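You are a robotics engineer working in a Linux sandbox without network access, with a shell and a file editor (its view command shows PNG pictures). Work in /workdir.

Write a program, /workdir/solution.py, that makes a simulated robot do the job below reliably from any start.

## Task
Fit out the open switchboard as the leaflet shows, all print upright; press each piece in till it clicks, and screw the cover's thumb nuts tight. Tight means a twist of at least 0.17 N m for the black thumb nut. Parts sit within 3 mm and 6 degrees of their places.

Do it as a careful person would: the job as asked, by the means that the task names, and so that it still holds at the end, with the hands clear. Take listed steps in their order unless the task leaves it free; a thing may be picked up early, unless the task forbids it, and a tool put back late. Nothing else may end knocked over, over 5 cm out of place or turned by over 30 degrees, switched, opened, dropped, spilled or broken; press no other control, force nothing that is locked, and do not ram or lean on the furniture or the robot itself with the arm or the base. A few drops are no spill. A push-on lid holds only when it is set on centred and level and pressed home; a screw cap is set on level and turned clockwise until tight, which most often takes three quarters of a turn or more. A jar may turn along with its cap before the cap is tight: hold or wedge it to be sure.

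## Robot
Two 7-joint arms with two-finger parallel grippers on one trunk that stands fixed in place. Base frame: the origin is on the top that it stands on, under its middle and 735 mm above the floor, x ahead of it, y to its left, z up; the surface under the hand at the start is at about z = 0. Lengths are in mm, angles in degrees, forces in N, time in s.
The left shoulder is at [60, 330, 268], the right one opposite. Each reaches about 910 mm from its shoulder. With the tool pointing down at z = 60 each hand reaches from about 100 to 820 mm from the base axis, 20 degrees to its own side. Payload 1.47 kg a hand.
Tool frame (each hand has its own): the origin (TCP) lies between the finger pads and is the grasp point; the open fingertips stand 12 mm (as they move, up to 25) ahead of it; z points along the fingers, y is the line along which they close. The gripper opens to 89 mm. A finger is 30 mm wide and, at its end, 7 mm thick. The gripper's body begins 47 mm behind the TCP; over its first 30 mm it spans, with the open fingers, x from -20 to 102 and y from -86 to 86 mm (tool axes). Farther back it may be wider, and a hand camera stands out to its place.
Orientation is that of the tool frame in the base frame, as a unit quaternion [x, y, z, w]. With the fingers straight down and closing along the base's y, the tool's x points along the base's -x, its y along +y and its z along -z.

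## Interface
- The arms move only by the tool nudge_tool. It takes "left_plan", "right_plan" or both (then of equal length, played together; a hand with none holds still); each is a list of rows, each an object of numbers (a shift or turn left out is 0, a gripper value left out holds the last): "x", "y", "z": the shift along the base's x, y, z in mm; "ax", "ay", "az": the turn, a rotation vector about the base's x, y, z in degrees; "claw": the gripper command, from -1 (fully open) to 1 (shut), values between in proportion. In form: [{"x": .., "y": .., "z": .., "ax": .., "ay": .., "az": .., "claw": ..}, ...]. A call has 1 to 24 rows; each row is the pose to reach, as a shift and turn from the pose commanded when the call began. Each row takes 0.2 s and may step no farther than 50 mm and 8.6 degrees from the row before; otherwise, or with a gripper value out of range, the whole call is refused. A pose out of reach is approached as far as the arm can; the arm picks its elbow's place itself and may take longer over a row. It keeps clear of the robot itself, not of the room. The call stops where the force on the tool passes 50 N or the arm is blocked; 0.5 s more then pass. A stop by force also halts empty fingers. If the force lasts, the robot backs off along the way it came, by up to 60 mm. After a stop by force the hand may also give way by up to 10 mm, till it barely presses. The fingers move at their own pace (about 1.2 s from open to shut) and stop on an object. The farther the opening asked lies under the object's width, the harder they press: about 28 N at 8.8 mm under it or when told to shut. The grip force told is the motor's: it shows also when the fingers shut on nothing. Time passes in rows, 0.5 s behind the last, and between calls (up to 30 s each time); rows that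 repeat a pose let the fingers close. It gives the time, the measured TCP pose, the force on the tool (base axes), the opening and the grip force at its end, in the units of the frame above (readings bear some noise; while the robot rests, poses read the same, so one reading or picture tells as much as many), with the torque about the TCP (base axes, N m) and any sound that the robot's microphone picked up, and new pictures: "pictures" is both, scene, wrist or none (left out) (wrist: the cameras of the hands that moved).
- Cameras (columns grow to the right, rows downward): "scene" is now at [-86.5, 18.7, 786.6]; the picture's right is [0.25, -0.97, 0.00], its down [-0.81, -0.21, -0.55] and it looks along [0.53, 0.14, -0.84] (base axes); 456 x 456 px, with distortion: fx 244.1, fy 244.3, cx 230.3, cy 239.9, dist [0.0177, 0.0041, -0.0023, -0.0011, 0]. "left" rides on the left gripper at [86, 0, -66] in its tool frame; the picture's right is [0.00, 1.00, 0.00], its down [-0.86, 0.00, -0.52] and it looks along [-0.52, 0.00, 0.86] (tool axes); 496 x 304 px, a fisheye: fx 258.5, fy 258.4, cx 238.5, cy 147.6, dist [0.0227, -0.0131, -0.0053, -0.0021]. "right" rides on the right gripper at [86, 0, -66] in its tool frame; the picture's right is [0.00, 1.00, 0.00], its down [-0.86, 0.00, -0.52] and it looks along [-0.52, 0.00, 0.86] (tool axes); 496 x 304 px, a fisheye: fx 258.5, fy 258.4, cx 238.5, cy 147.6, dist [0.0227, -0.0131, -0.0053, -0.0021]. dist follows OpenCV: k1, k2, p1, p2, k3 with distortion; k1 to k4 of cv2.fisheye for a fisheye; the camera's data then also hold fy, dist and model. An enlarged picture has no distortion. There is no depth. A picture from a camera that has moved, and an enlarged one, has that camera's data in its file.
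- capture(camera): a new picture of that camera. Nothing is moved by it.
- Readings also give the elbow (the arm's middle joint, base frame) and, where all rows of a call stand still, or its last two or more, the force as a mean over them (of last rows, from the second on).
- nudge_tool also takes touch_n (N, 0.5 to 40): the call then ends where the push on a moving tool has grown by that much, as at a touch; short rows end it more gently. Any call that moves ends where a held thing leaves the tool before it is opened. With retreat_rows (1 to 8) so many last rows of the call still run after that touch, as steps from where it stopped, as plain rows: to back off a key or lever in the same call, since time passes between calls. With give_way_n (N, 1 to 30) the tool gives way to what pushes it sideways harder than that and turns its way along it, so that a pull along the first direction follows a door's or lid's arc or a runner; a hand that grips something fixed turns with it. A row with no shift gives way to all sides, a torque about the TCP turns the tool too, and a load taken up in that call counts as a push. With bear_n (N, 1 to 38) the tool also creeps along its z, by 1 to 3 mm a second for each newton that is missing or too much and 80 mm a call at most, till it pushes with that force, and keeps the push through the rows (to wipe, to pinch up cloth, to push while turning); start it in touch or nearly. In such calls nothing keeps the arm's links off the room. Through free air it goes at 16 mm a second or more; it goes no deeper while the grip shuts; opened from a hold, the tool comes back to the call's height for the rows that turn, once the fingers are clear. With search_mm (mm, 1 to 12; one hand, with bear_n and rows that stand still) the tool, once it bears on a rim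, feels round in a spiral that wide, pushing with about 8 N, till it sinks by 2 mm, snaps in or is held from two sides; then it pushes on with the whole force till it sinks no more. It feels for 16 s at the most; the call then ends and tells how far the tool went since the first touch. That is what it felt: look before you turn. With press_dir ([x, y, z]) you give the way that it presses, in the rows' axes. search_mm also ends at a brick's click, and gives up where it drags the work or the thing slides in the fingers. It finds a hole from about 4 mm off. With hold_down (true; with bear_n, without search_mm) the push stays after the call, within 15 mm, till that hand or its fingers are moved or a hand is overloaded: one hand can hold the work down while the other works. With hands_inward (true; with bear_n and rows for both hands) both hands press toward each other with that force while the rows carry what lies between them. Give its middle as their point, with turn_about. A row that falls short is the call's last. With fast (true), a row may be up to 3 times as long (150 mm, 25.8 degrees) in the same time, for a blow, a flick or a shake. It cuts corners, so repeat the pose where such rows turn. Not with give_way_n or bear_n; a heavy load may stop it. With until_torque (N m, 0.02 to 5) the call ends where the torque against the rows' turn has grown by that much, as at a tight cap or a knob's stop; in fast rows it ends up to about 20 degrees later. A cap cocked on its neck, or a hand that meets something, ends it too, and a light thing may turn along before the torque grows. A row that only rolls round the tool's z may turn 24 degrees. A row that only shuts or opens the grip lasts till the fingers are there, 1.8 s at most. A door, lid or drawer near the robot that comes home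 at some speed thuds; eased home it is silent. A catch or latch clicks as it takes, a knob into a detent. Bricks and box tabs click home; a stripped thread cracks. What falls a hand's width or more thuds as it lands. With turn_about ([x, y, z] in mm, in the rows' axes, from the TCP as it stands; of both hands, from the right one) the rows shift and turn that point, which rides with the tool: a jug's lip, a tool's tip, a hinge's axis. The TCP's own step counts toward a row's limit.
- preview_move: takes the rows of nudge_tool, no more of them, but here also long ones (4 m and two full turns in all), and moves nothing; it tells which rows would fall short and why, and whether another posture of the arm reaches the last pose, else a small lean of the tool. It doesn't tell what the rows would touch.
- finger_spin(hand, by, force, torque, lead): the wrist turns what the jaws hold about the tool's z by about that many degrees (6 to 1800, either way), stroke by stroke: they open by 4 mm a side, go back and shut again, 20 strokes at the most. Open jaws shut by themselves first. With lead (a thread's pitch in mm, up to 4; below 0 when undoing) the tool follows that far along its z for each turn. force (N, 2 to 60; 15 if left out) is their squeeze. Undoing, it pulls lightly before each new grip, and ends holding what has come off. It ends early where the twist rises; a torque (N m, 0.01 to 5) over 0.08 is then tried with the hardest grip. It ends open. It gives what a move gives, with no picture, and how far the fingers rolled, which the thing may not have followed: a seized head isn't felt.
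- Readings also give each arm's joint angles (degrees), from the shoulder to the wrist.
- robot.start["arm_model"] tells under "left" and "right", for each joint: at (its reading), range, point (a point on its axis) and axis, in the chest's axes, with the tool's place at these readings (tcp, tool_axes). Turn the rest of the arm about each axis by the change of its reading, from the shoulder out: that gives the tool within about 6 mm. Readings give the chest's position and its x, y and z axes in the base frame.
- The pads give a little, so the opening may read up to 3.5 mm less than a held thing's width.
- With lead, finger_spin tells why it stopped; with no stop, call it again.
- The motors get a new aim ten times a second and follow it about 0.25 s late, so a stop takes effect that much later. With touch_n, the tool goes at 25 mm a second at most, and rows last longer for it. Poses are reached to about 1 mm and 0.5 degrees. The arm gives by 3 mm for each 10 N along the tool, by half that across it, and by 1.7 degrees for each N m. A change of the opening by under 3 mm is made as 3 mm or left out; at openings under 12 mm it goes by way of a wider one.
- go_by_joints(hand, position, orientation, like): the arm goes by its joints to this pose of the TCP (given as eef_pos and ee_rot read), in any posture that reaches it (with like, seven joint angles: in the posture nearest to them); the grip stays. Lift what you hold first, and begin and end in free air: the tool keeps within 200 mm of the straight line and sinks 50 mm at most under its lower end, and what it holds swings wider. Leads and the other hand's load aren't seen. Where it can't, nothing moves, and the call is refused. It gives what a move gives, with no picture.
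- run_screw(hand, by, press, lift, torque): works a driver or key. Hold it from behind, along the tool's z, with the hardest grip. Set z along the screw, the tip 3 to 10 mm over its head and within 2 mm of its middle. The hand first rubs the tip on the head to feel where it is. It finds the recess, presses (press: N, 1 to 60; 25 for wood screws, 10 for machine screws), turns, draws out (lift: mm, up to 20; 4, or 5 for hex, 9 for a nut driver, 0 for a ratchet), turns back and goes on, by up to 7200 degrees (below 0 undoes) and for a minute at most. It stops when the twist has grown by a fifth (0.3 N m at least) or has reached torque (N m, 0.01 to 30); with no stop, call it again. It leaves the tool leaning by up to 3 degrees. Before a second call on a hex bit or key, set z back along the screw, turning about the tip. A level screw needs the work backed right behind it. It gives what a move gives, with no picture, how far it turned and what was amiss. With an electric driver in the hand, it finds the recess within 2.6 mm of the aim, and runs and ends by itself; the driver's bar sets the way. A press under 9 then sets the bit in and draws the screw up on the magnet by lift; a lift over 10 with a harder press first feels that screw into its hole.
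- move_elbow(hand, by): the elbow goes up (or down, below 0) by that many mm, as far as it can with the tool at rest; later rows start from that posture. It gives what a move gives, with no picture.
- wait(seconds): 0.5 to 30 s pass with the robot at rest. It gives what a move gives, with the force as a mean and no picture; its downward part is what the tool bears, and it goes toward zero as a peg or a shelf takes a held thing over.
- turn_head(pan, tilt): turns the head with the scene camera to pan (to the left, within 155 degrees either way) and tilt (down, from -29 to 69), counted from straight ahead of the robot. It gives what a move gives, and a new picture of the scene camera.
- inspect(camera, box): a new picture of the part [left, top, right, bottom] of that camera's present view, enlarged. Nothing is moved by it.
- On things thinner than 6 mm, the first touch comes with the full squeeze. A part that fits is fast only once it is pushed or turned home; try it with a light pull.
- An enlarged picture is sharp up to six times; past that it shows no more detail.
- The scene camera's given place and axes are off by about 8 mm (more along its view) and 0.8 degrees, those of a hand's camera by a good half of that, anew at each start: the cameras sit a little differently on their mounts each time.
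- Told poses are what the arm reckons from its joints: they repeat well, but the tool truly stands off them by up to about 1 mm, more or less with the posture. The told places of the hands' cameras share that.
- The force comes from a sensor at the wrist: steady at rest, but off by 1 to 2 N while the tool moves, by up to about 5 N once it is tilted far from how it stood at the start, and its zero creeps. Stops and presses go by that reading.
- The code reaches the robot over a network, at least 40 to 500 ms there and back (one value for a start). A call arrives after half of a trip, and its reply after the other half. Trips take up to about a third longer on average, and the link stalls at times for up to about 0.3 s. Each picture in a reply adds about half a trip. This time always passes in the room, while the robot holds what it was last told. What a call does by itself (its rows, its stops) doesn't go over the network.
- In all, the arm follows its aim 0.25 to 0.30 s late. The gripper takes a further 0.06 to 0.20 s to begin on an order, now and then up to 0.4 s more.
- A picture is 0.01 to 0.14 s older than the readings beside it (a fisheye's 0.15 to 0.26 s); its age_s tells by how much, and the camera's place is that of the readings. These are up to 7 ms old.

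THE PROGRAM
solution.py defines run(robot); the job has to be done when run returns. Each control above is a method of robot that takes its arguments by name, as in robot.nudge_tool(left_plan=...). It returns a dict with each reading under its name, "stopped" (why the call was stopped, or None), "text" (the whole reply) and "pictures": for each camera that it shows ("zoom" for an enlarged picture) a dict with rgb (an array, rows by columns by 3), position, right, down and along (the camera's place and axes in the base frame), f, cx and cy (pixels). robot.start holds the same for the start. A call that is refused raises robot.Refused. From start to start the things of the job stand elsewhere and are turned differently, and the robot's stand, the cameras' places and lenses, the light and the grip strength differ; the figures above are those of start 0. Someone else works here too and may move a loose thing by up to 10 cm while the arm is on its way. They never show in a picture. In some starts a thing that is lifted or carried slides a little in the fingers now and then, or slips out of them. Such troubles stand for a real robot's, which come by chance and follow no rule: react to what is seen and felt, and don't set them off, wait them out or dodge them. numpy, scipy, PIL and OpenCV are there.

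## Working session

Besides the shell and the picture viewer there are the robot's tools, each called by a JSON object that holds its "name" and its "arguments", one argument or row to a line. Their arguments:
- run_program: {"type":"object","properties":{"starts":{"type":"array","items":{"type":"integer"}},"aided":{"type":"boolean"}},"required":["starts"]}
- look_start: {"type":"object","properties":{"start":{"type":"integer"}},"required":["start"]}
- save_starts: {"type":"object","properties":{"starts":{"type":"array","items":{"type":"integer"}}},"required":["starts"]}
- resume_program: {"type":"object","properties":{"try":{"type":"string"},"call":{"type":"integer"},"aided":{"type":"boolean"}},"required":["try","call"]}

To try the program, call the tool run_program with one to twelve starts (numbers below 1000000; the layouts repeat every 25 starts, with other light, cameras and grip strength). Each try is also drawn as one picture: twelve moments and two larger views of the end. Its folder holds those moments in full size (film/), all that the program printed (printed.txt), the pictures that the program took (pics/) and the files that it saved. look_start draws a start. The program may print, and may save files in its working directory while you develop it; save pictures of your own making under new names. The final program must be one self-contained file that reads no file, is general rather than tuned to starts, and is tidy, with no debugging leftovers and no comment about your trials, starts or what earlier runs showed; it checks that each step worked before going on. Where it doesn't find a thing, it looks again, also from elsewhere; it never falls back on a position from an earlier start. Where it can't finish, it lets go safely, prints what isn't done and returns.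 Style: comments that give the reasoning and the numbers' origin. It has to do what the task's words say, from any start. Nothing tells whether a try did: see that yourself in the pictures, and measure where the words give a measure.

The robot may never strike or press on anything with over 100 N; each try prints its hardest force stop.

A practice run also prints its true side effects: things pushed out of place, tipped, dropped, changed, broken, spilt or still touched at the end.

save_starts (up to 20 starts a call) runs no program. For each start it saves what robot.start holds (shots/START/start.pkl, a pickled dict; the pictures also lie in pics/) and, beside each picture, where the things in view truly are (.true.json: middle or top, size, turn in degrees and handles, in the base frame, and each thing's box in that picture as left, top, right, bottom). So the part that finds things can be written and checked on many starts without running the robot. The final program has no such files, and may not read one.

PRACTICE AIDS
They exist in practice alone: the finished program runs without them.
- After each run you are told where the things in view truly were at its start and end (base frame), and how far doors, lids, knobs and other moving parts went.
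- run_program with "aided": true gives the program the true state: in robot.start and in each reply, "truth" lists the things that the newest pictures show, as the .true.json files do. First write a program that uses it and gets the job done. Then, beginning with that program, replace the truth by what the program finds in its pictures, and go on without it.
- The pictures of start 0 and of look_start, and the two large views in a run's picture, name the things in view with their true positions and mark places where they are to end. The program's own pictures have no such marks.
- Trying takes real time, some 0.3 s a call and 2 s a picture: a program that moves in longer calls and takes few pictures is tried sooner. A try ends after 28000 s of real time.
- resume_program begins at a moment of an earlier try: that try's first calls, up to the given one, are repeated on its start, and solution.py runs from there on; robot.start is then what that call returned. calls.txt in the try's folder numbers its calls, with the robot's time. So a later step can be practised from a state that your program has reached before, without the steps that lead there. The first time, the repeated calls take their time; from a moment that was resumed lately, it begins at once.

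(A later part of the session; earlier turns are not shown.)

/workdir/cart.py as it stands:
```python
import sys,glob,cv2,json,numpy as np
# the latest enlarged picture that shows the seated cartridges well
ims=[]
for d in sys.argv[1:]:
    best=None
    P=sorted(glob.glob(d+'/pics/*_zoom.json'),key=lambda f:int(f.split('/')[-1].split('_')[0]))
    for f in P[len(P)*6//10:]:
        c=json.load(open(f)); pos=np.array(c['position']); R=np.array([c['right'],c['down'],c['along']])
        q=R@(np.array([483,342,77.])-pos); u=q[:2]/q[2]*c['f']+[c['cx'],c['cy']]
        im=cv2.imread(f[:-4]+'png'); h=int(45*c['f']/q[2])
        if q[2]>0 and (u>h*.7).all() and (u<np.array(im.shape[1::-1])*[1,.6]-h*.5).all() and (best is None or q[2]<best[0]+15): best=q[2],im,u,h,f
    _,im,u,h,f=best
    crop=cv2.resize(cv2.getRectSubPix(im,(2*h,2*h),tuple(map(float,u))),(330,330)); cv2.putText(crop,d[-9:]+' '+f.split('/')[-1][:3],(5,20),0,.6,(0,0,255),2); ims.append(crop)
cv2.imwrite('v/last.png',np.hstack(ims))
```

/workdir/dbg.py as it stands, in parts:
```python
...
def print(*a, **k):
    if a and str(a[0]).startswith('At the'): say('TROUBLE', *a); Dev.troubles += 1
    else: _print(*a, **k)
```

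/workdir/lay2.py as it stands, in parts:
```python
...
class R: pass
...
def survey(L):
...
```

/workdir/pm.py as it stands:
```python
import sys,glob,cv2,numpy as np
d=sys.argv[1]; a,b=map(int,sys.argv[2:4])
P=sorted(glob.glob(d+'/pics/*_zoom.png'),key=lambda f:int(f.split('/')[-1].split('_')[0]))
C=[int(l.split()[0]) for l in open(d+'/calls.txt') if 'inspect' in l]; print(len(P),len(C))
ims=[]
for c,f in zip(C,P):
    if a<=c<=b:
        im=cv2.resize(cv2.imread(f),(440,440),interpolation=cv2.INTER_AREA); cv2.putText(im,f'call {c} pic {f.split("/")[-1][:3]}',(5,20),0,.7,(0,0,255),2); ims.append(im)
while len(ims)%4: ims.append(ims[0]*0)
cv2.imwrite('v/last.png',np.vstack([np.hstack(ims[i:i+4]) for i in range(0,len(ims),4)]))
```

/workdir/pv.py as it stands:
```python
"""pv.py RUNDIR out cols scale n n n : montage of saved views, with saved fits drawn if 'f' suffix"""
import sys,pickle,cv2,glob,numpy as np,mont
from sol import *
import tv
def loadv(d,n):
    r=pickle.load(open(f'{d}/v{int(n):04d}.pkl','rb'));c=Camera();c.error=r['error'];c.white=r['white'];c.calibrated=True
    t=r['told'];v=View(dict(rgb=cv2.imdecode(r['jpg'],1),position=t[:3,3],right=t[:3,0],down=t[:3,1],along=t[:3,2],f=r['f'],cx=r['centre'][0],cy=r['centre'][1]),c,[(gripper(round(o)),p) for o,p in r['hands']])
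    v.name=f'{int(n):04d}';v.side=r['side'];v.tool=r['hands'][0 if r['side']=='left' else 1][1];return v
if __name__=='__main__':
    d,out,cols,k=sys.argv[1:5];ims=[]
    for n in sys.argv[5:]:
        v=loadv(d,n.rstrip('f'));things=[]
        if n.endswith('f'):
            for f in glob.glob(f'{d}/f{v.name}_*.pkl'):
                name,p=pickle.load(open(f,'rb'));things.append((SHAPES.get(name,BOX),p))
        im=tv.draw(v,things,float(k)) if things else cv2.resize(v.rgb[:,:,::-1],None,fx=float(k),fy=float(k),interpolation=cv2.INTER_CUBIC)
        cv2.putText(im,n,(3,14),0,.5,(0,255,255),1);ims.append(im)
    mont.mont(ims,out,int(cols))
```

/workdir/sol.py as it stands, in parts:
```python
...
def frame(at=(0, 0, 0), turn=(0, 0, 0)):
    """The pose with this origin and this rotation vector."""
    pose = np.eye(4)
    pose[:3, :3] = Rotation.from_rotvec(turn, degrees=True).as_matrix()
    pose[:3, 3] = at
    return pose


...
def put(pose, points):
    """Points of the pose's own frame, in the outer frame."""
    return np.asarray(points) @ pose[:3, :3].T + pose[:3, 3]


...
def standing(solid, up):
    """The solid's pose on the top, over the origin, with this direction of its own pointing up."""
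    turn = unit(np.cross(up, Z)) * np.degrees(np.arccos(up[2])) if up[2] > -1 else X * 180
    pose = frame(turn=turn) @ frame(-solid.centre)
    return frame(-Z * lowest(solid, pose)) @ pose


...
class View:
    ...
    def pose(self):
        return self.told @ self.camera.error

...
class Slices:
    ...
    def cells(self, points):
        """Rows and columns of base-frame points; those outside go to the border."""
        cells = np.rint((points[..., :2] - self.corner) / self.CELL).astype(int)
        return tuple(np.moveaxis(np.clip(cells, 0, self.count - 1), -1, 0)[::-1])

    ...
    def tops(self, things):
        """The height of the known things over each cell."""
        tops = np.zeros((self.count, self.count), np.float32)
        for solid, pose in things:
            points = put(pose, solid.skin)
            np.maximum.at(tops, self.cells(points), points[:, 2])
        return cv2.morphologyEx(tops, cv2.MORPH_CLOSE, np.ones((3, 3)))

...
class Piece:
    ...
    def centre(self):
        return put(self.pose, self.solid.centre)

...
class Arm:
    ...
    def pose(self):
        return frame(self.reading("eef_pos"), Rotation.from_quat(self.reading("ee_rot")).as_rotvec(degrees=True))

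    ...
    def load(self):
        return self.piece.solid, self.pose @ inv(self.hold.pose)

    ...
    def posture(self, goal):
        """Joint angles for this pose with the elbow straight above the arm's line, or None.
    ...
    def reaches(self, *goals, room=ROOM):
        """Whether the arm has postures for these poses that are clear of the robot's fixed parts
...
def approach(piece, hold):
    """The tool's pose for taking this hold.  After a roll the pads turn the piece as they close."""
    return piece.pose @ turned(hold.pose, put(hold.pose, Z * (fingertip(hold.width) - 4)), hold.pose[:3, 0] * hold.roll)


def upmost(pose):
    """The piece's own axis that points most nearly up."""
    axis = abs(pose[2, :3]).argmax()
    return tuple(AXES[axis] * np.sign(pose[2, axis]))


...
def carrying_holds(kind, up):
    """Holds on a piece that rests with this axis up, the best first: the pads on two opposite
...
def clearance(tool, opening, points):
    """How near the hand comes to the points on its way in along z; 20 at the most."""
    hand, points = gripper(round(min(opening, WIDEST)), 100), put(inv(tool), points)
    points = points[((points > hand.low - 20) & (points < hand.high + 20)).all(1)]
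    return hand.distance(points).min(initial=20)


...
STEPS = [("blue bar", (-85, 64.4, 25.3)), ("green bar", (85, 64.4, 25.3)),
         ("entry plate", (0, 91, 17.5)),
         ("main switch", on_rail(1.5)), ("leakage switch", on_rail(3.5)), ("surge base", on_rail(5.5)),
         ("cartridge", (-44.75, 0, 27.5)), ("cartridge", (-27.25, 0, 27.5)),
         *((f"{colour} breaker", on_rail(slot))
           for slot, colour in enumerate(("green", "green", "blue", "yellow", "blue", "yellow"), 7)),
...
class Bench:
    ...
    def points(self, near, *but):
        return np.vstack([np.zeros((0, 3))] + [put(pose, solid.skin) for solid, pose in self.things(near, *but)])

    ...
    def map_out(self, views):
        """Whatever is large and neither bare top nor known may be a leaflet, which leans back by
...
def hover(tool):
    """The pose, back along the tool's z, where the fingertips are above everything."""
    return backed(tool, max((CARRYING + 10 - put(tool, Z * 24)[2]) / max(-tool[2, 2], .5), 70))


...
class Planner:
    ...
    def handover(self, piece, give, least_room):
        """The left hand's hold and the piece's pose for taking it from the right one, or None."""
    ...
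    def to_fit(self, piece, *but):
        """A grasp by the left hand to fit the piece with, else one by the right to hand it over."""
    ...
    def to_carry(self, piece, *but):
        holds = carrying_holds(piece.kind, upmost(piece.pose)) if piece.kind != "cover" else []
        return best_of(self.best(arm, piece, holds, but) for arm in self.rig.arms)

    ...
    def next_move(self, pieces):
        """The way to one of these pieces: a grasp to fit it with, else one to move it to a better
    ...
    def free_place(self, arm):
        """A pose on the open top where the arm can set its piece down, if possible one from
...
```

```bash
cd /workdir; cat src/7_bench.py src/6_holds.py
```

```text
# ---------------------------------------------------------------------------------------------
# What is where on the bench.
# ---------------------------------------------------------------------------------------------
def on_rail(slot, z=5.5):
    """The rail has 14 slots of 18 mm, numbered from the left as in the leaflet."""
    return 18 * (slot - 7.5), 0, z


# The leaflet's steps 2 to 9: each piece and its seat in the box's frame.
STEPS = [("blue bar", (-85, 64.4, 25.3)), ("green bar", (85, 64.4, 25.3)),
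         ("entry plate", (0, 91, 17.5)),
         ("main switch", on_rail(1.5)), ("leakage switch", on_rail(3.5)), ("surge base", on_rail(5.5)),
         ("cartridge", (-44.75, 0, 27.5)), ("cartridge", (-27.25, 0, 27.5)),
         *((f"{colour} breaker", on_rail(slot))
           for slot, colour in enumerate(("green", "green", "blue", "yellow", "blue", "yellow"), 7)),
         ("cover", (0, 0, BOX_TOP)),
         *(("nut", (*stud, BOX_TOP + 3)) for stud in STUDS),
         ("blank", on_rail(13, BOX_TOP - 5)), ("blank", on_rail(14, BOX_TOP - 5))]

# Views that cover the bench at least twice over, from differing sides: eye, target and yaw, in
# a frame along the bench, which runs at 45 degrees past the left shoulder.
ALONG_BENCH = frame(turn=Z * 45)
SURVEY = {
    "left": [((830, -50, 420), (930, -110), -45), ((800, -250, 420), (920, -260), -90),
             ((830, -80, 440), (640, -100), -110), ((760, -230, 450), (760, -230), -190),
             ((640, 30, 440), (620, -120), -200), ((620, -100, 450), (620, -100), 135),
             ((560, -260, 450), (560, -230), 135), ((370, -270, 450), (350, -220), 135),
             ((400, -110, 450), (380, -30), 135)],
    "right": [((180, -290, 440), (200, -220), 0), ((190, -130, 440), (230, -10), 0),
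              ((370, -160, 400), (620, -100), 30), ((450, -250, 430), (620, -100), -30)],
}
SURE = .2  # the lead that settles a piece's kind and way round; half as much does from near


@functools.cache
def board(*steps):
    """The box with these pieces in their seats."""
    return Solid(BOX.blocks + [(block[0], *(block[1:7] + np.repeat(at, 2)), *block[7:])
                               for kind, at in steps for block in SHAPES[kind].blocks], step=4)


class Bench:
    def __init__(self, rig):
        self.rig, self.box, self.fitted, self.loose, self.rack = rig, None, [], [], []
        self.slices = self.top = self.strange = None
        self.searched = []  # the places looked round since the last survey or pick

    @property
    def fixtures(self):
        return [(board(*self.fitted), self.box)] + self.rack

    @property
    def known(self):
        return self.fixtures + [piece.body for piece in self.loose]

    def things(self, near, *but):
        """The known (solid, pose) things that may be in the way of a hand at this point."""
        things = self.fixtures + [piece.body for piece in self.loose if piece not in but]
        return [(solid, pose) for solid, pose in things
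                if norm((put(pose, solid.centre) - near)[:2]) < solid.radius + 170]

    def points(self, near, *but):
        return np.vstack([np.zeros((0, 3))] + [put(pose, solid.skin) for solid, pose in self.things(near, *but)])

    def seat(self, kind):
        """The pose of the next empty seat for this kind."""
        return self.box @ frame(next(step[1] for step in STEPS if step[0] == kind and step not in self.fitted))

    def in_the_way(self, kind):
        """The loose pieces that lie where the next piece of this kind, or the hand on it, comes down."""
        seat, solid = self.seat(kind), SHAPES[kind]
        for piece in self.loose:
            points = put(inv(seat) @ piece.pose, piece.solid.skin)
            if ((points > solid.low) & (points < solid.high))[:, :2].all(1).any() or any(
                    clearance(inv(hold.turn) @ hold.pose, hold.width + 9, points) < 2 for hold in fitting_holds(kind)):
                yield piece

    def shortfall(self):
        """For each kind, how many more are needed than are known."""
        counts = collections.Counter(step[0] for step in STEPS if step not in self.fitted)
        counts.subtract(piece.kind for piece in self.loose + [arm.piece for arm in self.rig.arms if arm.piece])
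        return counts

    def missing(self):
        return list(self.shortfall().elements())

    def sort_out(self):
        """Hidden levers can leave one too many of a kind: the least sure is the missing lookalike."""
        for kind in self.missing():
            spare = [piece for piece in self.loose
                     if self.shortfall()[piece.kind] < 0 and piece.kind in lookalikes(kind)]
            if spare:
                piece = min(spare, key=lambda piece: piece.lead)
                piece.become(Piece(kind, piece.pose))

    def survey(self, count):
        """Looks over the whole bench; each time after the first from places 30 mm to one side."""
        views, aside = [], put(frame(turn=Z * 120 * count), X * 30 * (count > 0))
        for arm in self.rig.arms:
            own = []
            for eye, target, yaw in SURVEY[arm.side]:
                poses = [viewpoint(put(ALONG_BENCH, eye) + shift, put(ALONG_BENCH, (*target, 0)), yaw)
                         for shift in (aside, 0)]
                arm.travel(poses[not arm.reaches(poses[0])])
                own.append(arm.look())
            if arm.camera.white is None:
                arm.camera.balance(own)
            views += own
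        if self.box is None:
            self.find_box(views)
        self.check(views)
        self.rig.doubts, self.searched = [], []
        self.search(Slices(views, BENCH_MIDDLE, BENCH_RADIUS))
        self.map_out(views)

    def find_box(self, views):
        """Nearer views of the box are added till both cameras are calibrated on it."""
        box = calibrate(views)
        if box is None:
            raise Trouble("the switchboard isn't in sight")
        views = list(views)
        for arm in reversed(self.rig.arms):
            poses = itertools.islice(self.viewpoints(arm, box[:3, 3], 330, 20), 3)
            views += self.look_from([(arm, pose) for pose in poses], box[:3, 3], 130)
        self.box = calibrate(views)
        if self.box is None or not all(arm.camera.calibrated for arm in self.rig.arms):
            self.box = None
            raise Trouble("the views of the switchboard don't agree")

    def viewpoints(self, arm, target, distance, lean, bearings=(180, 300, 60, 240, 0, 120)):
        """Poses in reach that look down at the target from these sides, leaning more if need be."""
        for lean, bearing in itertools.product((lean, lean + 20), bearings):
            eye = put(frame(target, Z * bearing) @ frame(turn=Y * lean), Z * distance)
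            for yaw in (180, 120, 240):
                pose = viewpoint(eye, target, bearing + yaw)
                if arm.reaches(pose, room=40) and (self.strange is None or clearance(pose, WIDEST, self.strange) > 5):
                    yield pose
                    break

    def look_from(self, poses, target, half):
        views = []
        for arm, pose in poses:
            with contextlib.suppress(Refusal):  # the other views will do
                arm.travel(pose)
                views.append(arm.look(target, half))
        return views

    def look_around(self, place):
        """Brings the map up to date round a place where something fell or was moved."""
        target, poses = np.r_[place[:2], 20], []
        for bearing in range(np.random.default_rng(int(self.rig.last["time_s"])).integers(72), 360, 72):
            sides = bearing, bearing + 24, bearing - 24
            poses += itertools.islice(((arm, pose) for arm in self.rig.arms
                                       for pose in self.viewpoints(arm, target, 380, 20, sides)), 1)
        views = self.look_from(sorted(poses, key=lambda pair: pair[0].side), target, 115)
        self.searched.append(place)
        self.rig.doubts = [doubt for doubt in self.rig.doubts if norm((doubt - place)[:2]) > 60]
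        count = len(self.rig.doubts)
        if views:
            self.check(views)
            self.search(Slices(views, target, 260), place)
        self.rig.doubts = [doubt for k, doubt in enumerate(self.rig.doubts)
                           if self.missing() and (k < count or norm((doubt - place)[:2]) > 60)]

    def check(self, views, target=None):
        """Fits the loose pieces to new views.  One that isn't there any more has to be sought."""
        for piece in list(self.loose):
            others, spots = self.things(piece.centre, piece), put(piece.pose, piece.solid.skin[::11])
            if piece is not target and max((view.sees(spots, others).mean() for view in views), default=0) < .75:
                continue  # too little of it is in sight
            pose, edges = settle(views, *piece.body, others)
            colours = colour_share(views, piece.solid, pose, others)
            if edges > .5 and colours > .65:
                piece.pose = pose
            elif piece is target or edges < .35 or colours < .5:
                self.loose.remove(piece)
                self.rig.doubts.append(piece.centre)

    def search(self, slices, place=None):
        """Adds the missing pieces that the views of this place, or of the whole bench, show.  The
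        cover comes first: it is large, and its parts look like other white pieces.  Among the
        many poses of a fallen piece one will fit by chance, so such a match counts only where
        all the views are aimed; elsewhere it is a place to look at next."""
        grades, hunches = (.65, .55, .45) if place is None else (.65, .55), []
        for first in (True, False):
            kinds = [kind for kind in self.missing() if (kind == "cover") == first]
            self.loose += find(slices, kinds, self.known, grades)
            for kind in [kind for kind in self.missing() if kind in kinds]:
                matches = find_fallen(slices, kind, self.known)[:3]
                for edges, piece in matches:
                    if place is not None and edges > max(.55, matches[0][0] - .1) \
                            and norm((piece.centre - place)[:2]) < piece.solid.radius + 70:
                        self.loose.append(piece)
                        break
                    if edges > grades[-1] and all(norm((piece.centre - other)[:2]) > 50 for other in self.searched):
                        hunches.append((edges, tuple(piece.centre)))
        self.rig.doubts += [np.array(hunch) for _, hunch in sorted(hunches)]
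        self.rack = self.rack or find_rack(slices, self.known)

    def map_out(self, views):
        """Whatever is large and neither bare top nor known may be a leaflet, which leans back by
        half its height.  So such parts get points that rise at that slope from their border."""
        self.slices = slices = Slices(views, BENCH_MIDDLE, BENCH_RADIUS)
        tops = slices.tops(self.known)
        self.top = slices.bare | slices.grown(tops > 0, 20)
        large = slices.grown(~slices.grown(self.top, 40), 40)
        large |= slices.grown(large, 18) & ~slices.bare & ~slices.grown(tops > 0, 8)  # with its corners
        depth = cv2.distanceTransform(np.uint8(large), cv2.DIST_L2, 5)[::3, ::3] * slices.CELL
        rows, columns = np.nonzero((depth > 0) & (depth < 130))
        self.strange = np.c_[slices.corner + 3 * slices.CELL * np.c_[columns, rows], 20 + 2 * depth[rows, columns]]

    def make_sure(self, piece):
        """Windows and screws show only from the piece's own ends, so it is looked at from there."""
        ends = [piece.pose[:2, axis] * side for axis in (2, 1) for side in (1, -1) if abs(piece.pose[2, axis]) < .7]
        views, piece.examined = [], True
        for x, y in ends:
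            if views and piece.lead > SURE / 2:
                break
            bearing = np.degrees(np.arctan2(y, x))
            poses = ((arm, pose) for arm in reversed(self.rig.arms)
                     for pose in self.viewpoints(arm, piece.centre, 380, 35, (bearing, bearing - 35, bearing + 35)))
            views += self.look_from(itertools.islice(poses, 1), piece.centre, 50)
            seen, edges = identify(views, piece.kind, piece.pose, self.things(piece.centre, piece))
            if edges > .45:
                piece.become(seen, examined=True)
# ---------------------------------------------------------------------------------------------
# Ways to hold a piece.
# ---------------------------------------------------------------------------------------------
# pose is the tool's in the piece's frame; turn is the symmetry that makes it a fitting hold;
# roll is by how much the hand leans towards one finger as it comes in.
Hold = collections.namedtuple("Hold", "pose width merit turn roll", defaults=[None, 0])

# The holds to fit a piece with, all from above and closing along y, the best first: width,
# place of the pads' middle and height of the fingertips.  The tips stay 4 mm above whatever
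# is beside the piece in its seat, as a handover's grip may be 2 mm too deep.  The 30 mm pads are
# wider than a slot, so on narrow pieces they stand out on the side where the rail is still empty.
FITTING = {
    "bar": [(11, x, 0, 10) for x in (0, -10, 10)],
    "plate": [(10, 0, 0, 10)] + [(4, x, 0, 27.5) for x in (0, -10, 10)],
    "switch": [(44.8, 1, 0, 45.5)],
    "base": [(45, 1, 0, 45.5)],
    "cartridge": [(38.8, 8, 0, 38)],
    "breaker": [(44.8, 8.5, 0, 45.5)],
    "cover": [(8, -62, -60, 4), (8, 62, 60, 4)],
    "nut": [(25, 0, 0, 8), (25, 0, 0, 10.5)],
    "blank": [(44.8, 8.5, 0, 11.5)],
}


def symmetries(kind):
    """The turns that leave a piece as it was."""
    if kind == "nut":
        return [frame(turn=Z * yaw) for yaw in range(0, 180, 15)]
    if has_lever(kind) or kind == "cover":
        return [np.eye(4)]
    axes = [0 * Z, Z] + [X, Y] * (kind == "entry plate")
    return [turned(np.eye(4), SHAPES[kind].centre, axis * 180) for axis in axes]


@functools.cache
def fitting_holds(kind):
    """The fitting holds for each way round that the piece is as good."""
    return [Hold(turn @ pointing_down((x, y, tip + fingertip(width)), yaw), width, .8 if rank else 1, turn)
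            for rank, (width, x, y, tip) in enumerate(FITTING[kind.split()[-1]])
            for turn in symmetries(kind) for yaw in (0, 180)]


def approach(piece, hold):
    """The tool's pose for taking this hold.  After a roll the pads turn the piece as they close."""
    return piece.pose @ turned(hold.pose, put(hold.pose, Z * (fingertip(hold.width) - 4)), hold.pose[:3, 0] * hold.roll)


def upmost(pose):
    """The piece's own axis that points most nearly up."""
    axis = abs(pose[2, :3]).argmax()
    return tuple(AXES[axis] * np.sign(pose[2, axis]))


@functools.cache
def carrying_holds(kind, up):
    """Holds on a piece that rests with this axis up, the best first: the pads on two opposite
    faces, near the middle, and never on a lever.  Leaning ones add reach, and rolled ones get
    at a piece beside a wall."""
    solid, up = SHAPES[kind], np.array(up)
    local, normals, paint, area = solid.faces
    floor, height = (solid.skin @ up).min(), np.ptp(solid.skin @ up)
    tips = sorted({max(2., round(height - depth)) for depth in (7, 14, 28, 50)})
    yaws = range(0, 360, 45 if kind == "nut" else 90)
    holds = []
    for yaw, lean, offset, tip in itertools.product(yaws, (0, -22, 22, -42, 42), range(-24, 25, 8), tips):
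        closing = put(frame(turn=up * yaw), np.roll(up, 1))
        side = np.cross(closing, -up)
        corner = 15 * abs(np.sin(np.radians(lean)))  # a leaning pad's corner is lower than its middle
        at = solid.centre + offset * side + (floor + tip + corner - solid.centre @ up) * up
        pose = from_axes(at, side, closing, -up) @ frame(turn=Y * lean)
        x, y, z = put(inv(pose), local).T
        between = (abs(x) < 15) & (z < 0) & (z > -39)
        if not between.any():
            continue
        low, high = y[between].min(), y[between].max()
        pads = [between & (abs(y - end) < .6) & (abs(normals @ closing) > .9) for end in (low, high)]
        grip = min(area[pad].sum() for pad in pads)
        on_lever = ~np.isin(paint[pads[0] | pads[1]], (WHITE, METAL)) & has_lever(kind)
        if grip < 45 or high - low > WIDEST - 8 or on_lever.mean() > .3:
            continue
        first, second = (np.average(local[pad], 0, area[pad]) for pad in pads)
        width = round(high - low, 1)
        pose = backed(pose @ frame(Y * (low + high) / 2), fingertip(width))
        if norm(np.cross(second - first, closing)) < 4 and clearance(pose, width + 3, solid.skin) > 1:
            askew = abs(((first + second) / 2 - solid.centre) @ side)
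            merit = min(grip / 300, 1) - askew / 25 - abs(offset) / 100 - abs(lean) / 60
            rolls = (0, -5, 5, -12, 12, -24, 24) if width < 50 and tip == tips[-1] and not lean else (0,)
            holds += [Hold(pose, width, merit - abs(roll) / 40, roll=roll) for roll in rolls]
    if kind == "nut" and up[2] < 1:  # it leaves room for a second hand only if held by 4 mm of its collar
        tip, sides = (4 * Z, (X, Y, -X, -Y)) if up[2] else (-11 * Z - 6 * up, (Z, -Z))
        holds += [Hold(backed(from_axes(tip, side, np.cross(side, up), -up), fingertip(15)), 15, 0) for side in sides]
    return sorted(holds, key=lambda hold: -hold.merit)


def clearance(tool, opening, points):
    """How near the hand comes to the points on its way in along z; 20 at the most."""
    hand, points = gripper(round(min(opening, WIDEST)), 100), put(inv(tool), points)
    points = points[((points > hand.low - 20) & (points < hand.high + 20)).all(1)]
    return hand.distance(points).min(initial=20)


def hands_apart(give, take):
    """The room between two hands on one piece, as the one comes and the other goes."""
    return min(clearance(moving.pose, moving.width + 12, put(still.pose, gripper(round(still.width)).skin))
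               for moving, still in ((give, take), (take, give)))


def meetings(solid, give, take):
    """Poses of the piece for a handover between the arms: the hands lean alike from either
    side, well in from the bench's edge and just above anything on it."""
    across, down = unit(take.pose[:3, 2] - give.pose[:3, 2]), take.pose[:3, 2] + give.pose[:3, 2]
    parts = [(solid, np.eye(4))] + [(gripper(round(hold.width)), hold.pose) for hold in (give, take)]
    for down in [unit(down)] if norm(down) > .1 else [take.pose[:3, 0], -take.pose[:3, 0]]:
        level = inv(from_axes(take.pose[:3, 3], np.cross(across, down), -across, -down))
        height = CARRYING - min(lowest(part, level @ pose) for part, pose in parts)
        for (x, y), yaw in itertools.product(((360, 110), (400, 70), (450, 100)), (0, -20, 20)):
            yield frame((x, y, height), Z * yaw) @ level
```

```bash
cd /workdir; python3 pm.py runs/043_start1920 155 275; cp v/last.png v/f1920.png; python3 cart.py runs/043_start1600 runs/043_start1712 runs/043_start1814; cp v/last.png v/c043.png; cat rp.py; cat lay2.py
```

```text
89 89
"""offline replay of a look-around or survey: job,views,slices = replay(run, n)  (n = call number of its LOOKAROUND/SURVEY line)"""
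import glob,re,pickle,time,sys,numpy as np
import sol
from sol import *
from pv import loadv
src=open('dbg.py').read(); ns=vars(sol); 
class Dev: n=0; box=None
import os
exec(src[src.index('def restore'):src.index('_print = print')],globals())
class R: pass
np.set_printoptions(precision=1,suppress=True,linewidth=200)
def events(d):
    L=open(d+'/log.txt').read().split('\n'); out=[]
    for i,l in enumerate(L):
        m=re.match(r'\[(\d+)\] (LOOKAROUND|SURVEY)(?: \[(.*)\])?',l)
        if m and int(m[1])>0:
            e=next((k for k in L[i+1:] if re.match(r'\[\d+\] (search|TROUBLE)',k)),None)
            if e and 'search' in e: out.append((int(m[1]),int(e[1:e.index(']')]),None if m[2]=='SURVEY' else np.array(m[3].split(),float)))
    return out
def replay(d,n):
    a,b,place=next(e for e in events(d) if e[0]==n)
    job=restore(R(),next(f for k in range(n,0,-1) if os.path.exists(f:=f'{d}/s{k:04d}.pkl')),True)
    V=[loadv(d,k) for k in range(a+1,b+1) if os.path.exists(f'{d}/v{k:04d}.pkl')]
    S=Slices(V,BENCH_MIDDLE,BENCH_RADIUS) if place is None else Slices(V,place,260)
    return job,V,S
from tv import *
from pv import loadv
class R: pass
def rundir(L): return f'runs/012_start{L}' if L<12 else 'runs/011_start19' if L==19 else f'runs/025_start{L+25}'
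def survey(L):
    rb=R(); d=rundir(L)
    rb.start=pickle.load(open(f'shots/{L}/start.pkl','rb'))
    job=Job(rb); b=job.bench
    if '025' in d:
        st=pickle.load(open(sorted(glob.glob(d+'/s0*.pkl'))[0],'rb')); b.box=st['box']
        V=[loadv(d,int(f[-8:-4])) for f in sorted(glob.glob(d+'/v0*.pkl'))][:12]
        for v in V:
            c=st['cams'][0 if v.side=='left' else 1]; v.camera.error=c['error']; v.camera.white=c['white']
        b.loose=[Piece(*t[:3]) for t in st['loose']]
    else: V,c,b.box=loadcal(d)
    return job,V
def false(L,b): return [(p.kind,p.centre.round()) for p in b.loose if p.kind not in('nut','blank') and not isTrue(L,p.kind,p.pose)]
```

View /workdir/v/f1920.png

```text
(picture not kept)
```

View /workdir/v/c043.png

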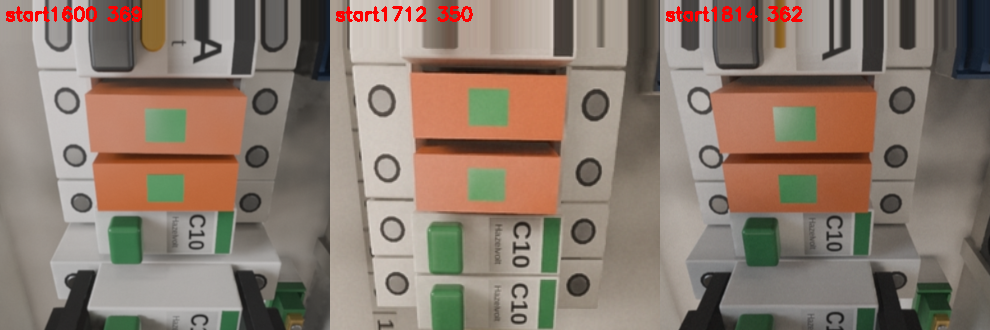

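```bash
cd /workdir; cat > t53.py <<'E'
from lay2 import *
s=20
job,V=survey(s); b=job.bench; pl=job.planner
b.loose=[Piece(k,p) for k,p in pickle.load(open(f'v/found{s}.pkl','rb'))]
b.map_out(V)
for p in b.loose: print(p.kind,p.centre.round(),upmost(p.pose))
b.loose=[p for p in b.loose if 'bar' not in p.kind]
b.fitted=STEPS[:2]
pl_=[p for p in b.loose if p.kind=='entry plate'][0]
b.loose.remove(pl_)
sol_=pl_.solid
print(sol_.low,sol_.high)
for up in (Y,-Y):
  holds=carrying_holds('entry plate',tuple(up))
  print(len(holds))
  for h in holds[:40]:
    p=Piece('entry plate',frame((380,80,0))@standing(sol_,up))
    print(round(h.merit,2),h.width,h.roll,h.pose[:3,3].round(),h.pose[:3,2].round(2),bool(pl.handover(p,h,4)),bool(pl.handover(p,h,1)))
  break
E
python3 t53.py; for f in runs/043_start1920/pics/{237,249}_zoom.json; do python3 -c "
import json,sys;c=json.load(open('$f'));import numpy as np
p=np.array(c['position']);a=np.array(c['along']);print(p,a,p-a*p[2]/a[2])"; done
```

```text
cover [740. 564.  11.] (np.float64(0.0), np.float64(0.0), np.float64(1.0))
green bar [697. 230.   6.] (np.float64(0.0), np.float64(1.0), np.float64(0.0))
blue bar [585. 227.   6.] (np.float64(0.0), np.float64(1.0), np.float64(0.0))
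cartridge [550. 132.   7.] (np.float64(1.0), np.float64(0.0), np.float64(0.0))
blank [ 286. -100.   12.] (np.float64(1.0), np.float64(0.0), np.float64(0.0))
nut [636. 277.   8.] (np.float64(0.0), np.float64(0.0), np.float64(1.0))
main switch [358. -73.  18.] (np.float64(1.0), np.float64(0.0), np.float64(0.0))
nut [675. 341.   8.] (np.float64(0.0), np.float64(0.0), np.float64(1.0))
green breaker [419.  30.  37.] (np.float64(0.0), np.float64(0.0), np.float64(1.0))
leakage switch [273.  54.  18.] (np.float64(1.0), np.float64(0.0), np.float64(0.0))
blue breaker [474.  55.  37.] (np.float64(0.0), np.float64(0.0), np.float64(1.0))
entry plate [441. 364.  21.] (np.float64(0.0), np.float64(0.0), np.float64(1.0))
cartridge [184. 220.   7.] (np.float64(-1.0), np.float64(-0.0), np.float64(-0.0))
blank [622. 164.   9.] (np.float64(1.0), np.float64(0.0), np.float64(0.0))
green breaker [309. 209.  37.] (np.float64(0.0), np.float64(0.0), np.float64(1.0))
surge base [132.  91.  18.] (np.float64(1.0), np.float64(0.0), np.float64(0.0))
blue breaker [387. 136.  37.] (np.float64(0.0), np.float64(0.0), np.float64(1.0))
yellow breaker [383. 199.  37.] (np.float64(0.0), np.float64(0.0), np.float64(1.0))
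yellow breaker [347. 108.  37.] (np.float64(0.0), np.float64(0.0), np.float64(1.0))
[-40.  -5.   0.] [40.   5.  34.3]
132
0.41 80.0 0 [-0. 12. 17.] [ 0. -1.  0.] True True
0.41 80.0 0 [-0. 13. 17.] [ 0. -1.  0.] True True
0.41 80.0 0 [-0. 12. 17.] [ 0. -1.  0.] True True
0.41 80.0 0 [-0. 13. 17.] [ 0. -1.  0.] True True
0.4 34.3 0 [ 0. 22. 17.] [ 0. -1.  0.] False False
0.4 34.3 0 [ 0. 23. 17.] [ 0. -1.  0.] False False
0.37 34.3 0 [ 0. 22. 17.] [ 0. -1.  0.] False False
0.37 34.3 0 [ 0. 23. 17.] [ 0. -1.  0.] False False
0.28 34.3 -5 [ 0. 23. 17.] [ 0. -1.  0.] False False
0.28 34.3 5 [ 0. 23. 17.] [ 0. -1.  0.] False False
0.25 34.3 -5 [ 0. 23. 17.] [ 0. -1.  0.] False False
0.25 34.3 5 [ 0. 23. 17.] [ 0. -1.  0.] False False
0.1 34.3 -12 [ 0. 23. 17.] [ 0. -1.  0.] False False
0.1 34.3 12 [ 0. 23. 17.] [ 0. -1.  0.] False False
0.07 34.3 -12 [ 0. 23. 17.] [ 0. -1.  0.] False False
0.07 34.3 12 [ 0. 23. 17.] [ 0. -1.  0.] False False
0.06 80.0 0 [-0. 12. 25.] [ 0. -1.  0.] True True
0.06 80.0 0 [-0. 13. 25.] [ 0. -1.  0.] True True
0.06 80.0 0 [-0. 12. 25.] [ 0. -1.  0.] True True
0.06 80.0 0 [-0. 13. 25.] [ 0. -1.  0.] True True
0.06 80.0 0 [-0. 12.  9.] [ 0. -1.  0.] True True
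0.06 80.0 0 [-0. 13.  9.] [ 0. -1.  0.] True True
0.06 80.0 0 [-0. 12.  9.] [ 0. -1.  0.] True True
0.06 80.0 0 [-0. 13.  9.] [ 0. -1.  0.] True True
-0.03 34.3 0 [-8. 22. 17.] [ 0. -1.  0.] False False
-0.03 34.3 0 [-8. 23. 17.] [ 0. -1.  0.] False False
-0.03 34.3 0 [ 8. 22. 17.] [ 0. -1.  0.] False False
-0.03 34.3 0 [ 8. 23. 17.] [ 0. -1.  0.] False False
-0.05 34.3 0 [ 8. 22. 17.] [ 0. -1.  0.] False False
-0.05 34.3 0 [ 8. 23. 17.] [ 0. -1.  0.] False False
-0.05 34.3 0 [-8. 22. 17.] [ 0. -1.  0.] False False
-0.05 34.3 0 [-8. 23. 17.] [ 0. -1.  0.] False False
-0.15 34.3 -5 [-8. 23. 17.] [ 0. -1.  0.] False False
-0.15 34.3 5 [-8. 23. 17.] [ 0. -1.  0.] False False
-0.15 34.3 -5 [ 8. 23. 17.] [ 0. -1.  0.] False False
-0.15 34.3 5 [ 8. 23. 17.] [ 0. -1.  0.] False False
-0.17 34.3 -5 [ 8. 23. 17.] [ 0. -1.  0.] False False
-0.17 34.3 5 [ 8. 23. 17.] [ 0. -1.  0.] False False
-0.17 34.3 -5 [-8. 23. 17.] [ 0. -1.  0.] False False
-0.17 34.3 5 [-8. 23. 17.] [ 0. -1.  0.] False False
[227.4 -68.7 200.5] [-8.000e-04 -5.150e-01 -8.571e-01] [ 227.21285731 -189.17310699    0.        ]
[502.8 277.1 200.7] [ 0.3643 -0.3626 -0.8578] [588.03549779 192.26225227   0.        ]
```

```bash
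cd /workdir; cat src/5_arms.py
```

```text
# ---------------------------------------------------------------------------------------------
# The arms.
# ---------------------------------------------------------------------------------------------
WIDEST = 89  # the gripper's opening
CAMERA_AT, CAMERA_LEAN = np.array([86, 0, -66]), 31  # in the tool frame, looking back across it
# Postures to wait in (the first six joints).  The left arm's second one turns its shoulder's
# housing away from the pieces at its foot, with the hand held high.
PARKS = {"left": [(-20, -12, 0, 105, 0, 85), (30, -12, 0, 68, 0, 115)], "right": [(0, -38, 0, 130, 0, 85)]}
MIDDLE = 370, 20, 230  # open ground that both arms reach
CARRYING = 100  # the height of a load's underside: the tallest pieces stand 80 high
TOUCH = 8  # the force readings wander by 2 N while the tool moves
ROOM = 8  # between balls, which are a little larger than the parts


def chain_of_balls(radius, *corners):
    middles = np.vstack([np.linspace(a, b, int(norm(b - a) / 45) + 2) for a, b in zip(corners, corners[1:])])
    return np.c_[middles, np.full(len(middles), radius)]


def apart(first, second):
    """The room between two sets of balls."""
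    return (cdist(first[:, :3], second[:, :3]) - first[:, 3:] - second[:, 3]).min()


HAND_BALLS = np.array([(0, 0, -125, 45), (0, -35, -70, 45), (0, 35, -70, 45), (0, -25, -5, 35), (0, 25, -5, 35),
                       (-30, 0, -100, 30), (50, 0, -80, 25), (88, 0, -80, 28)], float)
HEAD_POLE = np.vstack([chain_of_balls(60, 30 * Z, 90 * Z), chain_of_balls(35, 100 * Z, 750 * Z - 150 * X)])


class Trouble(Exception):
    """A step didn't work.  The hands are cleared and it is tried afresh."""


class Refusal(Trouble):
    """A move can't be made, and has not been begun."""


def pointing_down(at, yaw):
    """The tool pose with the fingers down and the camera looking towards this yaw."""
    return frame(at, Z * yaw) @ frame(turn=Y * 180)


def backed(pose, by):
    return pose @ frame(-Z * by)


def viewpoint(eye, target, yaw):
    """The tool pose that puts its camera at eye, with target 8 degrees above the picture's
    middle, since the fingers hide the lower part."""
    sight = unit(np.subtract(target, eye))
    lean = unit(np.cross(-Z, sight)) * np.degrees(np.arccos(-sight[2]))
    return frame(eye, lean) @ pointing_down((0, 0, 0), yaw) @ frame(turn=Y * (CAMERA_LEAN - 8)) @ frame(-CAMERA_AT)


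class Arm:
    def __init__(self, rig, side):
        self.rig, self.side, self.camera = rig, side, Camera()
        self.piece = self.hold = self.taken = None  # what it carries, how, and the tool's pose on it at first
        self.reaching = False  # whether the hand is in among things, and must first back out
        start = rig.robot.start
        model, chest = start["arm_model"][side], from_axes(start["chest position"], *start["chest axes"])
        self.points, self.axes = put(chest, model["point"]), unit(model["axis"] @ chest[:3, :3].T)
        self.at, self.tool = np.array(model["at"]), chest @ from_axes(model["tcp"], *model["tool_axes"])
        self.column = chain_of_balls(60, self.points[0] * [1, 1, 0], self.points[0])
        self.lens = start["pictures"][side]

    def reading(self, name):
        return np.array(self.rig.last[f"{self.side}_{name}"], float)

    @property
    def pose(self):
        return frame(self.reading("eef_pos"), Rotation.from_quat(self.reading("ee_rot")).as_rotvec(degrees=True))

    @property
    def angles(self):
        return self.reading("joint angles")

    @property
    def other(self):
        return self.rig.right if self.side == "left" else self.rig.left

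    @property
    def body(self):
        return gripper(round(float(self.reading("opening")))), self.pose

    @property
    def load(self):
        return self.piece.solid, self.pose @ inv(self.hold.pose)

    def chain(self, angles):
        """The tool's pose at these joint angles, and a point on each joint's axis and that axis."""
        turns = Rotation.from_rotvec(self.axes * (angles - self.at)[:, None], degrees=True).as_matrix()
        pose, link, points, axes = np.eye(4), np.eye(4), [], []
        for point, axis, turn in zip(self.points, self.axes, turns):
            points.append(put(pose, point))
            axes.append(pose[:3, :3] @ axis)
            link[:3, :3], link[:3, 3] = turn, point - turn @ point
            pose = pose @ link
        return pose @ self.tool, np.array(points), np.array(axes)

    def posture(self, goal):
        """Joint angles for this pose with the elbow straight above the arm's line, or None.
        Left to itself the elbow wanders, till the shoulder's housing meets a leaflet."""
        x, y, _ = put(goal, -Z * 247) - self.points[0]  # 247 is from the wrist to the TCP
        angles = np.array([np.degrees(np.arctan2(y, x)) * self.axes[0, 2], 0, 0, 100, 0, 80, 0.])
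        weights = np.repeat([1 / 400, 1], 3)
        for _ in range(25):
            pose, points, axes = self.chain(angles)
            turn = turn_between(pose, goal)
            if abs(turn @ pose[:3, 2]) > 30:
                angles[6] += turn @ axes[6]
                continue
            miss = np.r_[goal[:3, 3] - pose[:3, 3], np.radians(turn)] * weights
            if norm(miss) < 1e-3:
                break
            moves = (np.c_[np.cross(axes, pose[:3, 3] - points), axes] * weights).T * [1, 1, 0, 1, 1, 1, 1]
            step = np.degrees(moves.T @ np.linalg.solve(moves @ moves.T + 1e-3 * np.eye(6), miss))
            angles += step * min(1, 30 / abs(step).max())
        else:
            return None
        angles = (angles + 180) % 360 - 180
        # The first two limits keep the shoulder off the leaflets behind the bench; the others
        # stay clear of the joints' ends and of a stretched elbow or wrist.
        low, high = np.array([[-70, -55, -1, 33, -120, 12, -170], [125, 110, 1, 168, 120, 165, 170]])
        return angles if ((angles > low) & (angles < high)).all() else None

    def balls(self, angles):
        """The arm as balls (x, y, z, radius), its hand last.  The joints' housings stand out
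        sideways, and the two arms are mirror images."""
        pose, (_, shoulder, upper, elbow, _, wrist, flange), axes = self.chain(angles)
        axes = -self.axes[0, 2] * axes
        forearm = wrist + 215 * axes[4]
        return np.vstack([
            self.column,
            chain_of_balls(53, shoulder, shoulder - 72 * axes[1], (shoulder + 3 * upper) / 4, elbow,
                           elbow + 100 * axes[3], forearm + 100 * axes[3], forearm, (forearm + wrist) / 2),
            chain_of_balls(45, (forearm + wrist) / 2, wrist + 70 * axes[5], wrist, put(pose, -Z * 265), flange),
            np.c_[put(pose, HAND_BALLS[:, :3]), HAND_BALLS[:, 3]]])

    def underside(self, angles):
        """The height of the lowest part of the hand and its load."""
        parts = [self.body, self.load] if self.piece else [self.body]
        moved = self.chain(angles)[0] @ inv(self.pose)
        return min(lowest(solid, moved @ pose) for solid, pose in parts)

    def arch(self, start, end):
        """The stops between two postures.  Where a turning wrist would dip the hand among the
        pieces, the shoulder lifts it."""
        way = np.linspace(start, end, 9)
        heights = [self.underside(angles) for angles in way]
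        dip = min(heights[0], heights[-1], CARRYING) - min(heights)
        if dip < 8:
            return []
        stop = way[np.argmin(heights)]
        pose, points, axes = self.chain(stop)
        stop[1] += np.degrees((dip + 15) / np.cross(axes[1], pose[:3, 3] - points[1])[2])
        return self.arch(start, stop) + [stop] + self.arch(stop, end)

    def way(self, start, end):
        """The balls of the arm on a way by the joints, without those of its start."""
        legs = itertools.pairwise([start, *self.arch(start, end), end])
        return np.vstack([self.balls(angles) for leg in legs for angles in np.linspace(*leg, 8)[1:]])

    def parked(self):
        return [np.vstack([HEAD_POLE, self.balls(np.r_[park, 0])]) for park in PARKS[self.side]]

    def reaches(self, *goals, room=ROOM):
        """Whether the arm has postures for these poses that are clear of the robot's fixed parts
        and of the other arm in one of its parks."""
        balls = []
        for goal in goals:
            angles = self.posture(goal)
            if angles is None:
                return False
            balls.append(self.balls(angles))
            if apart(balls[-1][-len(HAND_BALLS):], self.column) < room:
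                return False
        return any(apart(np.vstack(balls), parked) > room for parked in self.other.parked)

    def stops(self, wrist):
        """Postures to pass by or wait in.  A load stays low, over the open middle of the bench."""
        middle = self.posture(pointing_down(MIDDLE, 180))[:6]
        return [np.r_[stop, wrist] for stop in [middle] + PARKS[self.side] * (not self.piece)]

    def plan(self, angles, meeting):
        """The moves (arm, posture) that bring this arm to the angles.  The robot doesn't keep the
        hands apart by itself.  So plans grow best first, by the room that they leave: a move of
        the other arm has to gain 8 mm of it, and a detour of this one 25."""
        other = self.other
        stops = {self: [self.angles, *self.stops((self.angles[6] + angles[6]) / 2), angles],
                 other: [other.angles] + other.stops(other.angles[6]) * (not meeting)}
        least = min(-35 if meeting else 0, apart(self.balls(self.angles), other.balls(other.angles)) - 3)
        plans, seen = [(50, 0, {self: 0, other: 0}, [])], []
        while plans:
            plans.sort(key=lambda plan: plan[0] - plan[1])
            room, cost, at, moves = plans.pop()
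            if stops[self][at[self]] is angles:
                return moves
            if at in seen:
                continue
            seen.append(at)
            for arm in (self, other):
                still = np.vstack([HEAD_POLE, arm.other.balls(stops[arm.other][at[arm.other]])])
                for k, stop in enumerate(stops[arm][1:], 1):
                    if (there := {**at, arm: k}) not in seen and (
                            left := apart(arm.way(stops[arm][at[arm]], stop), still)) > least:
                        price = 0 if stop is angles else 25 if arm is self else 8
                        plans.append((min(room, left), cost + price, there, moves + [(arm, stop)]))
        raise Refusal(f"the {self.side} arm has no clear way")

    def travel(self, goal, meeting=False):
        """A long way, by the joints; to a meeting, the other arm stays and may be passed closely."""
        angles = self.posture(goal)
        if angles is None:
            raise Refusal(f"the {self.side} hand can't reach {goal[:3, 3].round()}")
        for arm, stop in self.plan(angles, meeting):
            for higher in arm.arch(arm.angles, stop):
                arm.swing(higher)
            arm.swing(stop, goal if stop is angles else None)

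    def swing(self, angles, goal=None):
        goal = self.chain(angles)[0] if goal is None else goal
        try:
            self.rig.call("go_by_joints", hand=self.side, position=goal[:3, 3].tolist(), like=angles.tolist(),
                          orientation=Rotation.from_matrix(goal[:3, :3]).as_quat().tolist())
        except Refusal:
            # A wide swing strays too far from the straight line; two halves don't.
            if abs(angles - self.angles).max() < 25:
                raise
            self.swing((angles + self.angles) / 2)
            self.swing(angles, goal)
        self.check_arrival(goal)

    def glide(self, *goals, pace=40, opening=None, **options):
        """Straight lines through the goals, with rows of at most pace mm; gives the reply."""
        here = start = self.pose
        rows = []
        for goal in goals:
            ends = [np.r_[pose[:3, 3] - start[:3, 3], turn_between(start, pose)] for pose in (here, goal)]
            step = ends[1] - ends[0]
            count = int(max(norm(step[:3]) / pace, norm(step[3:]) / 8)) + 1
            rows += [dict(zip(("x", "y", "z", "ax", "ay", "az"), row.tolist()))
                     for row in np.linspace(*ends, count + 1)[1:]]
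            here = goal
        if opening is not None:
            rows[0]["claw"] = claw(opening)
        return self.rig.call("nudge_tool", **{f"{self.side}_plan": rows}, **options)

    def move(self, *goals, within=5):
        """A slow glide in among things, none of which it should touch."""
        self.reaching = True
        self.glide(*goals, touch_n=TOUCH)
        self.check_arrival(goals[-1], within)

    def check_arrival(self, goal, within=5):
        if norm(self.pose[:3, 3] - goal[:3, 3]) > within:
            self.reaching = True
            self.rig.doubts.append(self.pose[:3, 3])
            raise Trouble(f"the {self.side} hand stopped short: {self.rig.last['stopped']}")

    def has_lost_piece(self):
        """The pads give, so a held thing reads up to 3.5 mm under its width."""
        return self.piece and (self.reading("opening") < max(self.hold.width - 4, 1) or self.reading("grasp_force") < 5)

    def stand(self, rows=1, opening=None, **options):
        """Rows that stay in place, to work the fingers or to press."""
        row = {"z": 0.} if opening is None else {"claw": claw(opening)}
        return self.rig.call("nudge_tool", **{f"{self.side}_plan": [row] * rows}, **options)

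    def look(self, target=None, half=110):
        """An enlarged view round the target.  The lens is near enough to an ideal fisheye
        (a pixel for each 1/f radian) to aim with."""
        middle = np.array([238, 110.])
        if target is not None:
            x, y, z = put(inv(self.pose @ frame(CAMERA_AT, -Y * CAMERA_LEAN)), target)
            middle = [self.lens["cx"], self.lens["cy"]] \
                + self.lens["f"] * np.arctan2(np.hypot(x, y), z) * unit(np.array([y, -x]))
        left, top = np.clip(middle - half, 0, np.array(self.lens["rgb"].shape[1::-1]) - 2 * half).astype(int).tolist()
        reply = self.rig.robot.inspect(camera=self.side, box=[left, top, left + 2 * half, top + 2 * half])
        return View(reply["pictures"]["zoom"], self.camera, [arm.body for arm in self.rig.arms])


def claw(opening):
    return float(np.clip(1 - 2 * opening / WIDEST, -1, 1))


class Rig:
    """The robot with its last readings."""

    def __init__(self, robot):
        self.robot, self.last = robot, robot.start
        self.arms = self.left, self.right = Arm(self, "left"), Arm(self, "right")
        self.clicks = 0
        self.doubts = []  # places where things may no longer be as they were seen

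    def call(self, name, **arguments):
        try:
            self.last = getattr(self.robot, name)(**arguments)
        except self.robot.Refused as refusal:
            raise Refusal(str(refusal)) from None
        self.clicks += "snap" in (self.last.get("heard") or "")
        for arm in self.arms:
            if arm.has_lost_piece():
                kind, (_, pose) = arm.piece.kind, arm.load
                self.doubts.append(put(pose, arm.piece.solid.centre))
                arm.piece, arm.reaching = None, True
                raise Trouble(f"the {kind} has left the fingers")
        return self.last
```

```bash
cd /workdir; cat > t54.py <<'E'
from lay2 import *
import json
s=20
job,V=survey(s); b=job.bench; pl=job.planner
b.loose=[Piece(k,p) for k,p in pickle.load(open(f'v/found{s}.pkl','rb'))]
b.map_out(V)
b.loose=[p for p in b.loose if 'bar' not in p.kind]
b.fitted=STEPS[:2]
P=[p for p in b.loose if p.kind=='entry plate'][0]
G=[p for p in b.loose if p.kind=='green breaker' and p.centre[1]<50][0]
G.pose=frame((49,114,0))@G.pose
def where(n,px):
    c=json.load(open(f'runs/043_start1920/pics/{n}_zoom.json')); R=np.array([c['right'],c['down'],c['along']])
    im=cv2.imread(f'runs/043_start1920/pics/{n}_zoom.png'); k=im.shape[1]/364
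    out=[]
    for u,v in px:
        d=R.T@np.array([(u*k-c['cx'])/c['f'],(v*k-c['cy'])/c['f'],1]); p=np.array(c['position']); out.append(p+d*(10-p[2])/d[2])
    return out
for n,px in ((237,[(149,205),(223,205)]),(249,[(152,203),(226,203)])):
    a,c=where(n,px); m=(a+c)/2; yaw=np.degrees(np.arctan2(*(c-a)[1::-1])); print('plate',m,yaw)
    rest=standing(P.solid,Y); rest=frame(-put(rest,P.solid.centre)*[1,1,0])@rest
    x=rest[:3,0]; yaw-=np.degrees(np.arctan2(x[1],x[0]))
    P.pose=frame(m*[1,1,0],Z*yaw)@rest
    f=pl.to_fit(P); c=pl.to_carry(P)
    print(' fit',f and (f.score,f.arm.side,f.hold.width,f.opening),' carry',c and (c.score,c.arm.side,c.hold.width))
    pts=b.points(P.centre,P)
    for h in carrying_holds(P.kind,upmost(P.pose))[:4]:
        t=approach(P,h); R=job.rig.right
        print('  ',R.posture(t) is not None,R.reaches(t,hover(t)),R.reaches(t,room=25),clearance(t,89,pts),clearance(t,89,b.strange))
    g=pl.next_move([P]); b.loose.remove(P); g.arm.piece,g.arm.hold=P,g.hold
    print(' next',g.arm.side,g.score,'->',pl.free_place(g.arm)[:3,3]); g.arm.piece=None; b.loose.append(P)
sl=b.slices
free=b.top&(sl.tops(b.known)==0)
room=cv2.distanceTransform(np.uint8(free),cv2.DIST_L2,5)*sl.CELL
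im=np.dstack([np.uint8(np.clip(room*4,0,255))]*3); im[room>28]=(0,200,0)
for p in b.strange:
    r,c=sl.cells(p); im[r,c]=(0,0,255)
cv2.imwrite('v/last.png',cv2.resize(im[::-1],(900,900),interpolation=cv2.INTER_NEAREST)); print(sl.corner,sl.CELL,im.shape)
E
python3 t54.py
```

```text
plate [ 229.12 -158.72   10.  ] 0.0442652144056958
 fit None  carry (np.float64(1.3065185185185184), 'left', np.float64(80.0))
   False False False 19.091877733492453 11.948102855118258
   False False False 19.11811851780138 12.338799648756158
   False False False 19.091877733492453 20.0
   False False False 19.11811851780138 20.0
 next left 1.3065185185185184 -> [390.85  24.     5.  ]
plate [567.4  216.45  10.  ] 44.879303205717136
 fit None  carry (np.float64(1.3065185185185184), 'left', np.float64(80.0))
   False False False 18.439396065336528 20.0
   False False False 18.439396065336556 20.0
   False False False 18.439396065336528 20.0
   False False False 18.439396065336556 20.0
 next left 1.3065185185185184 -> [390.85  24.     5.  ]
[ -60 -240] 2.0 (540, 540, 3)
```

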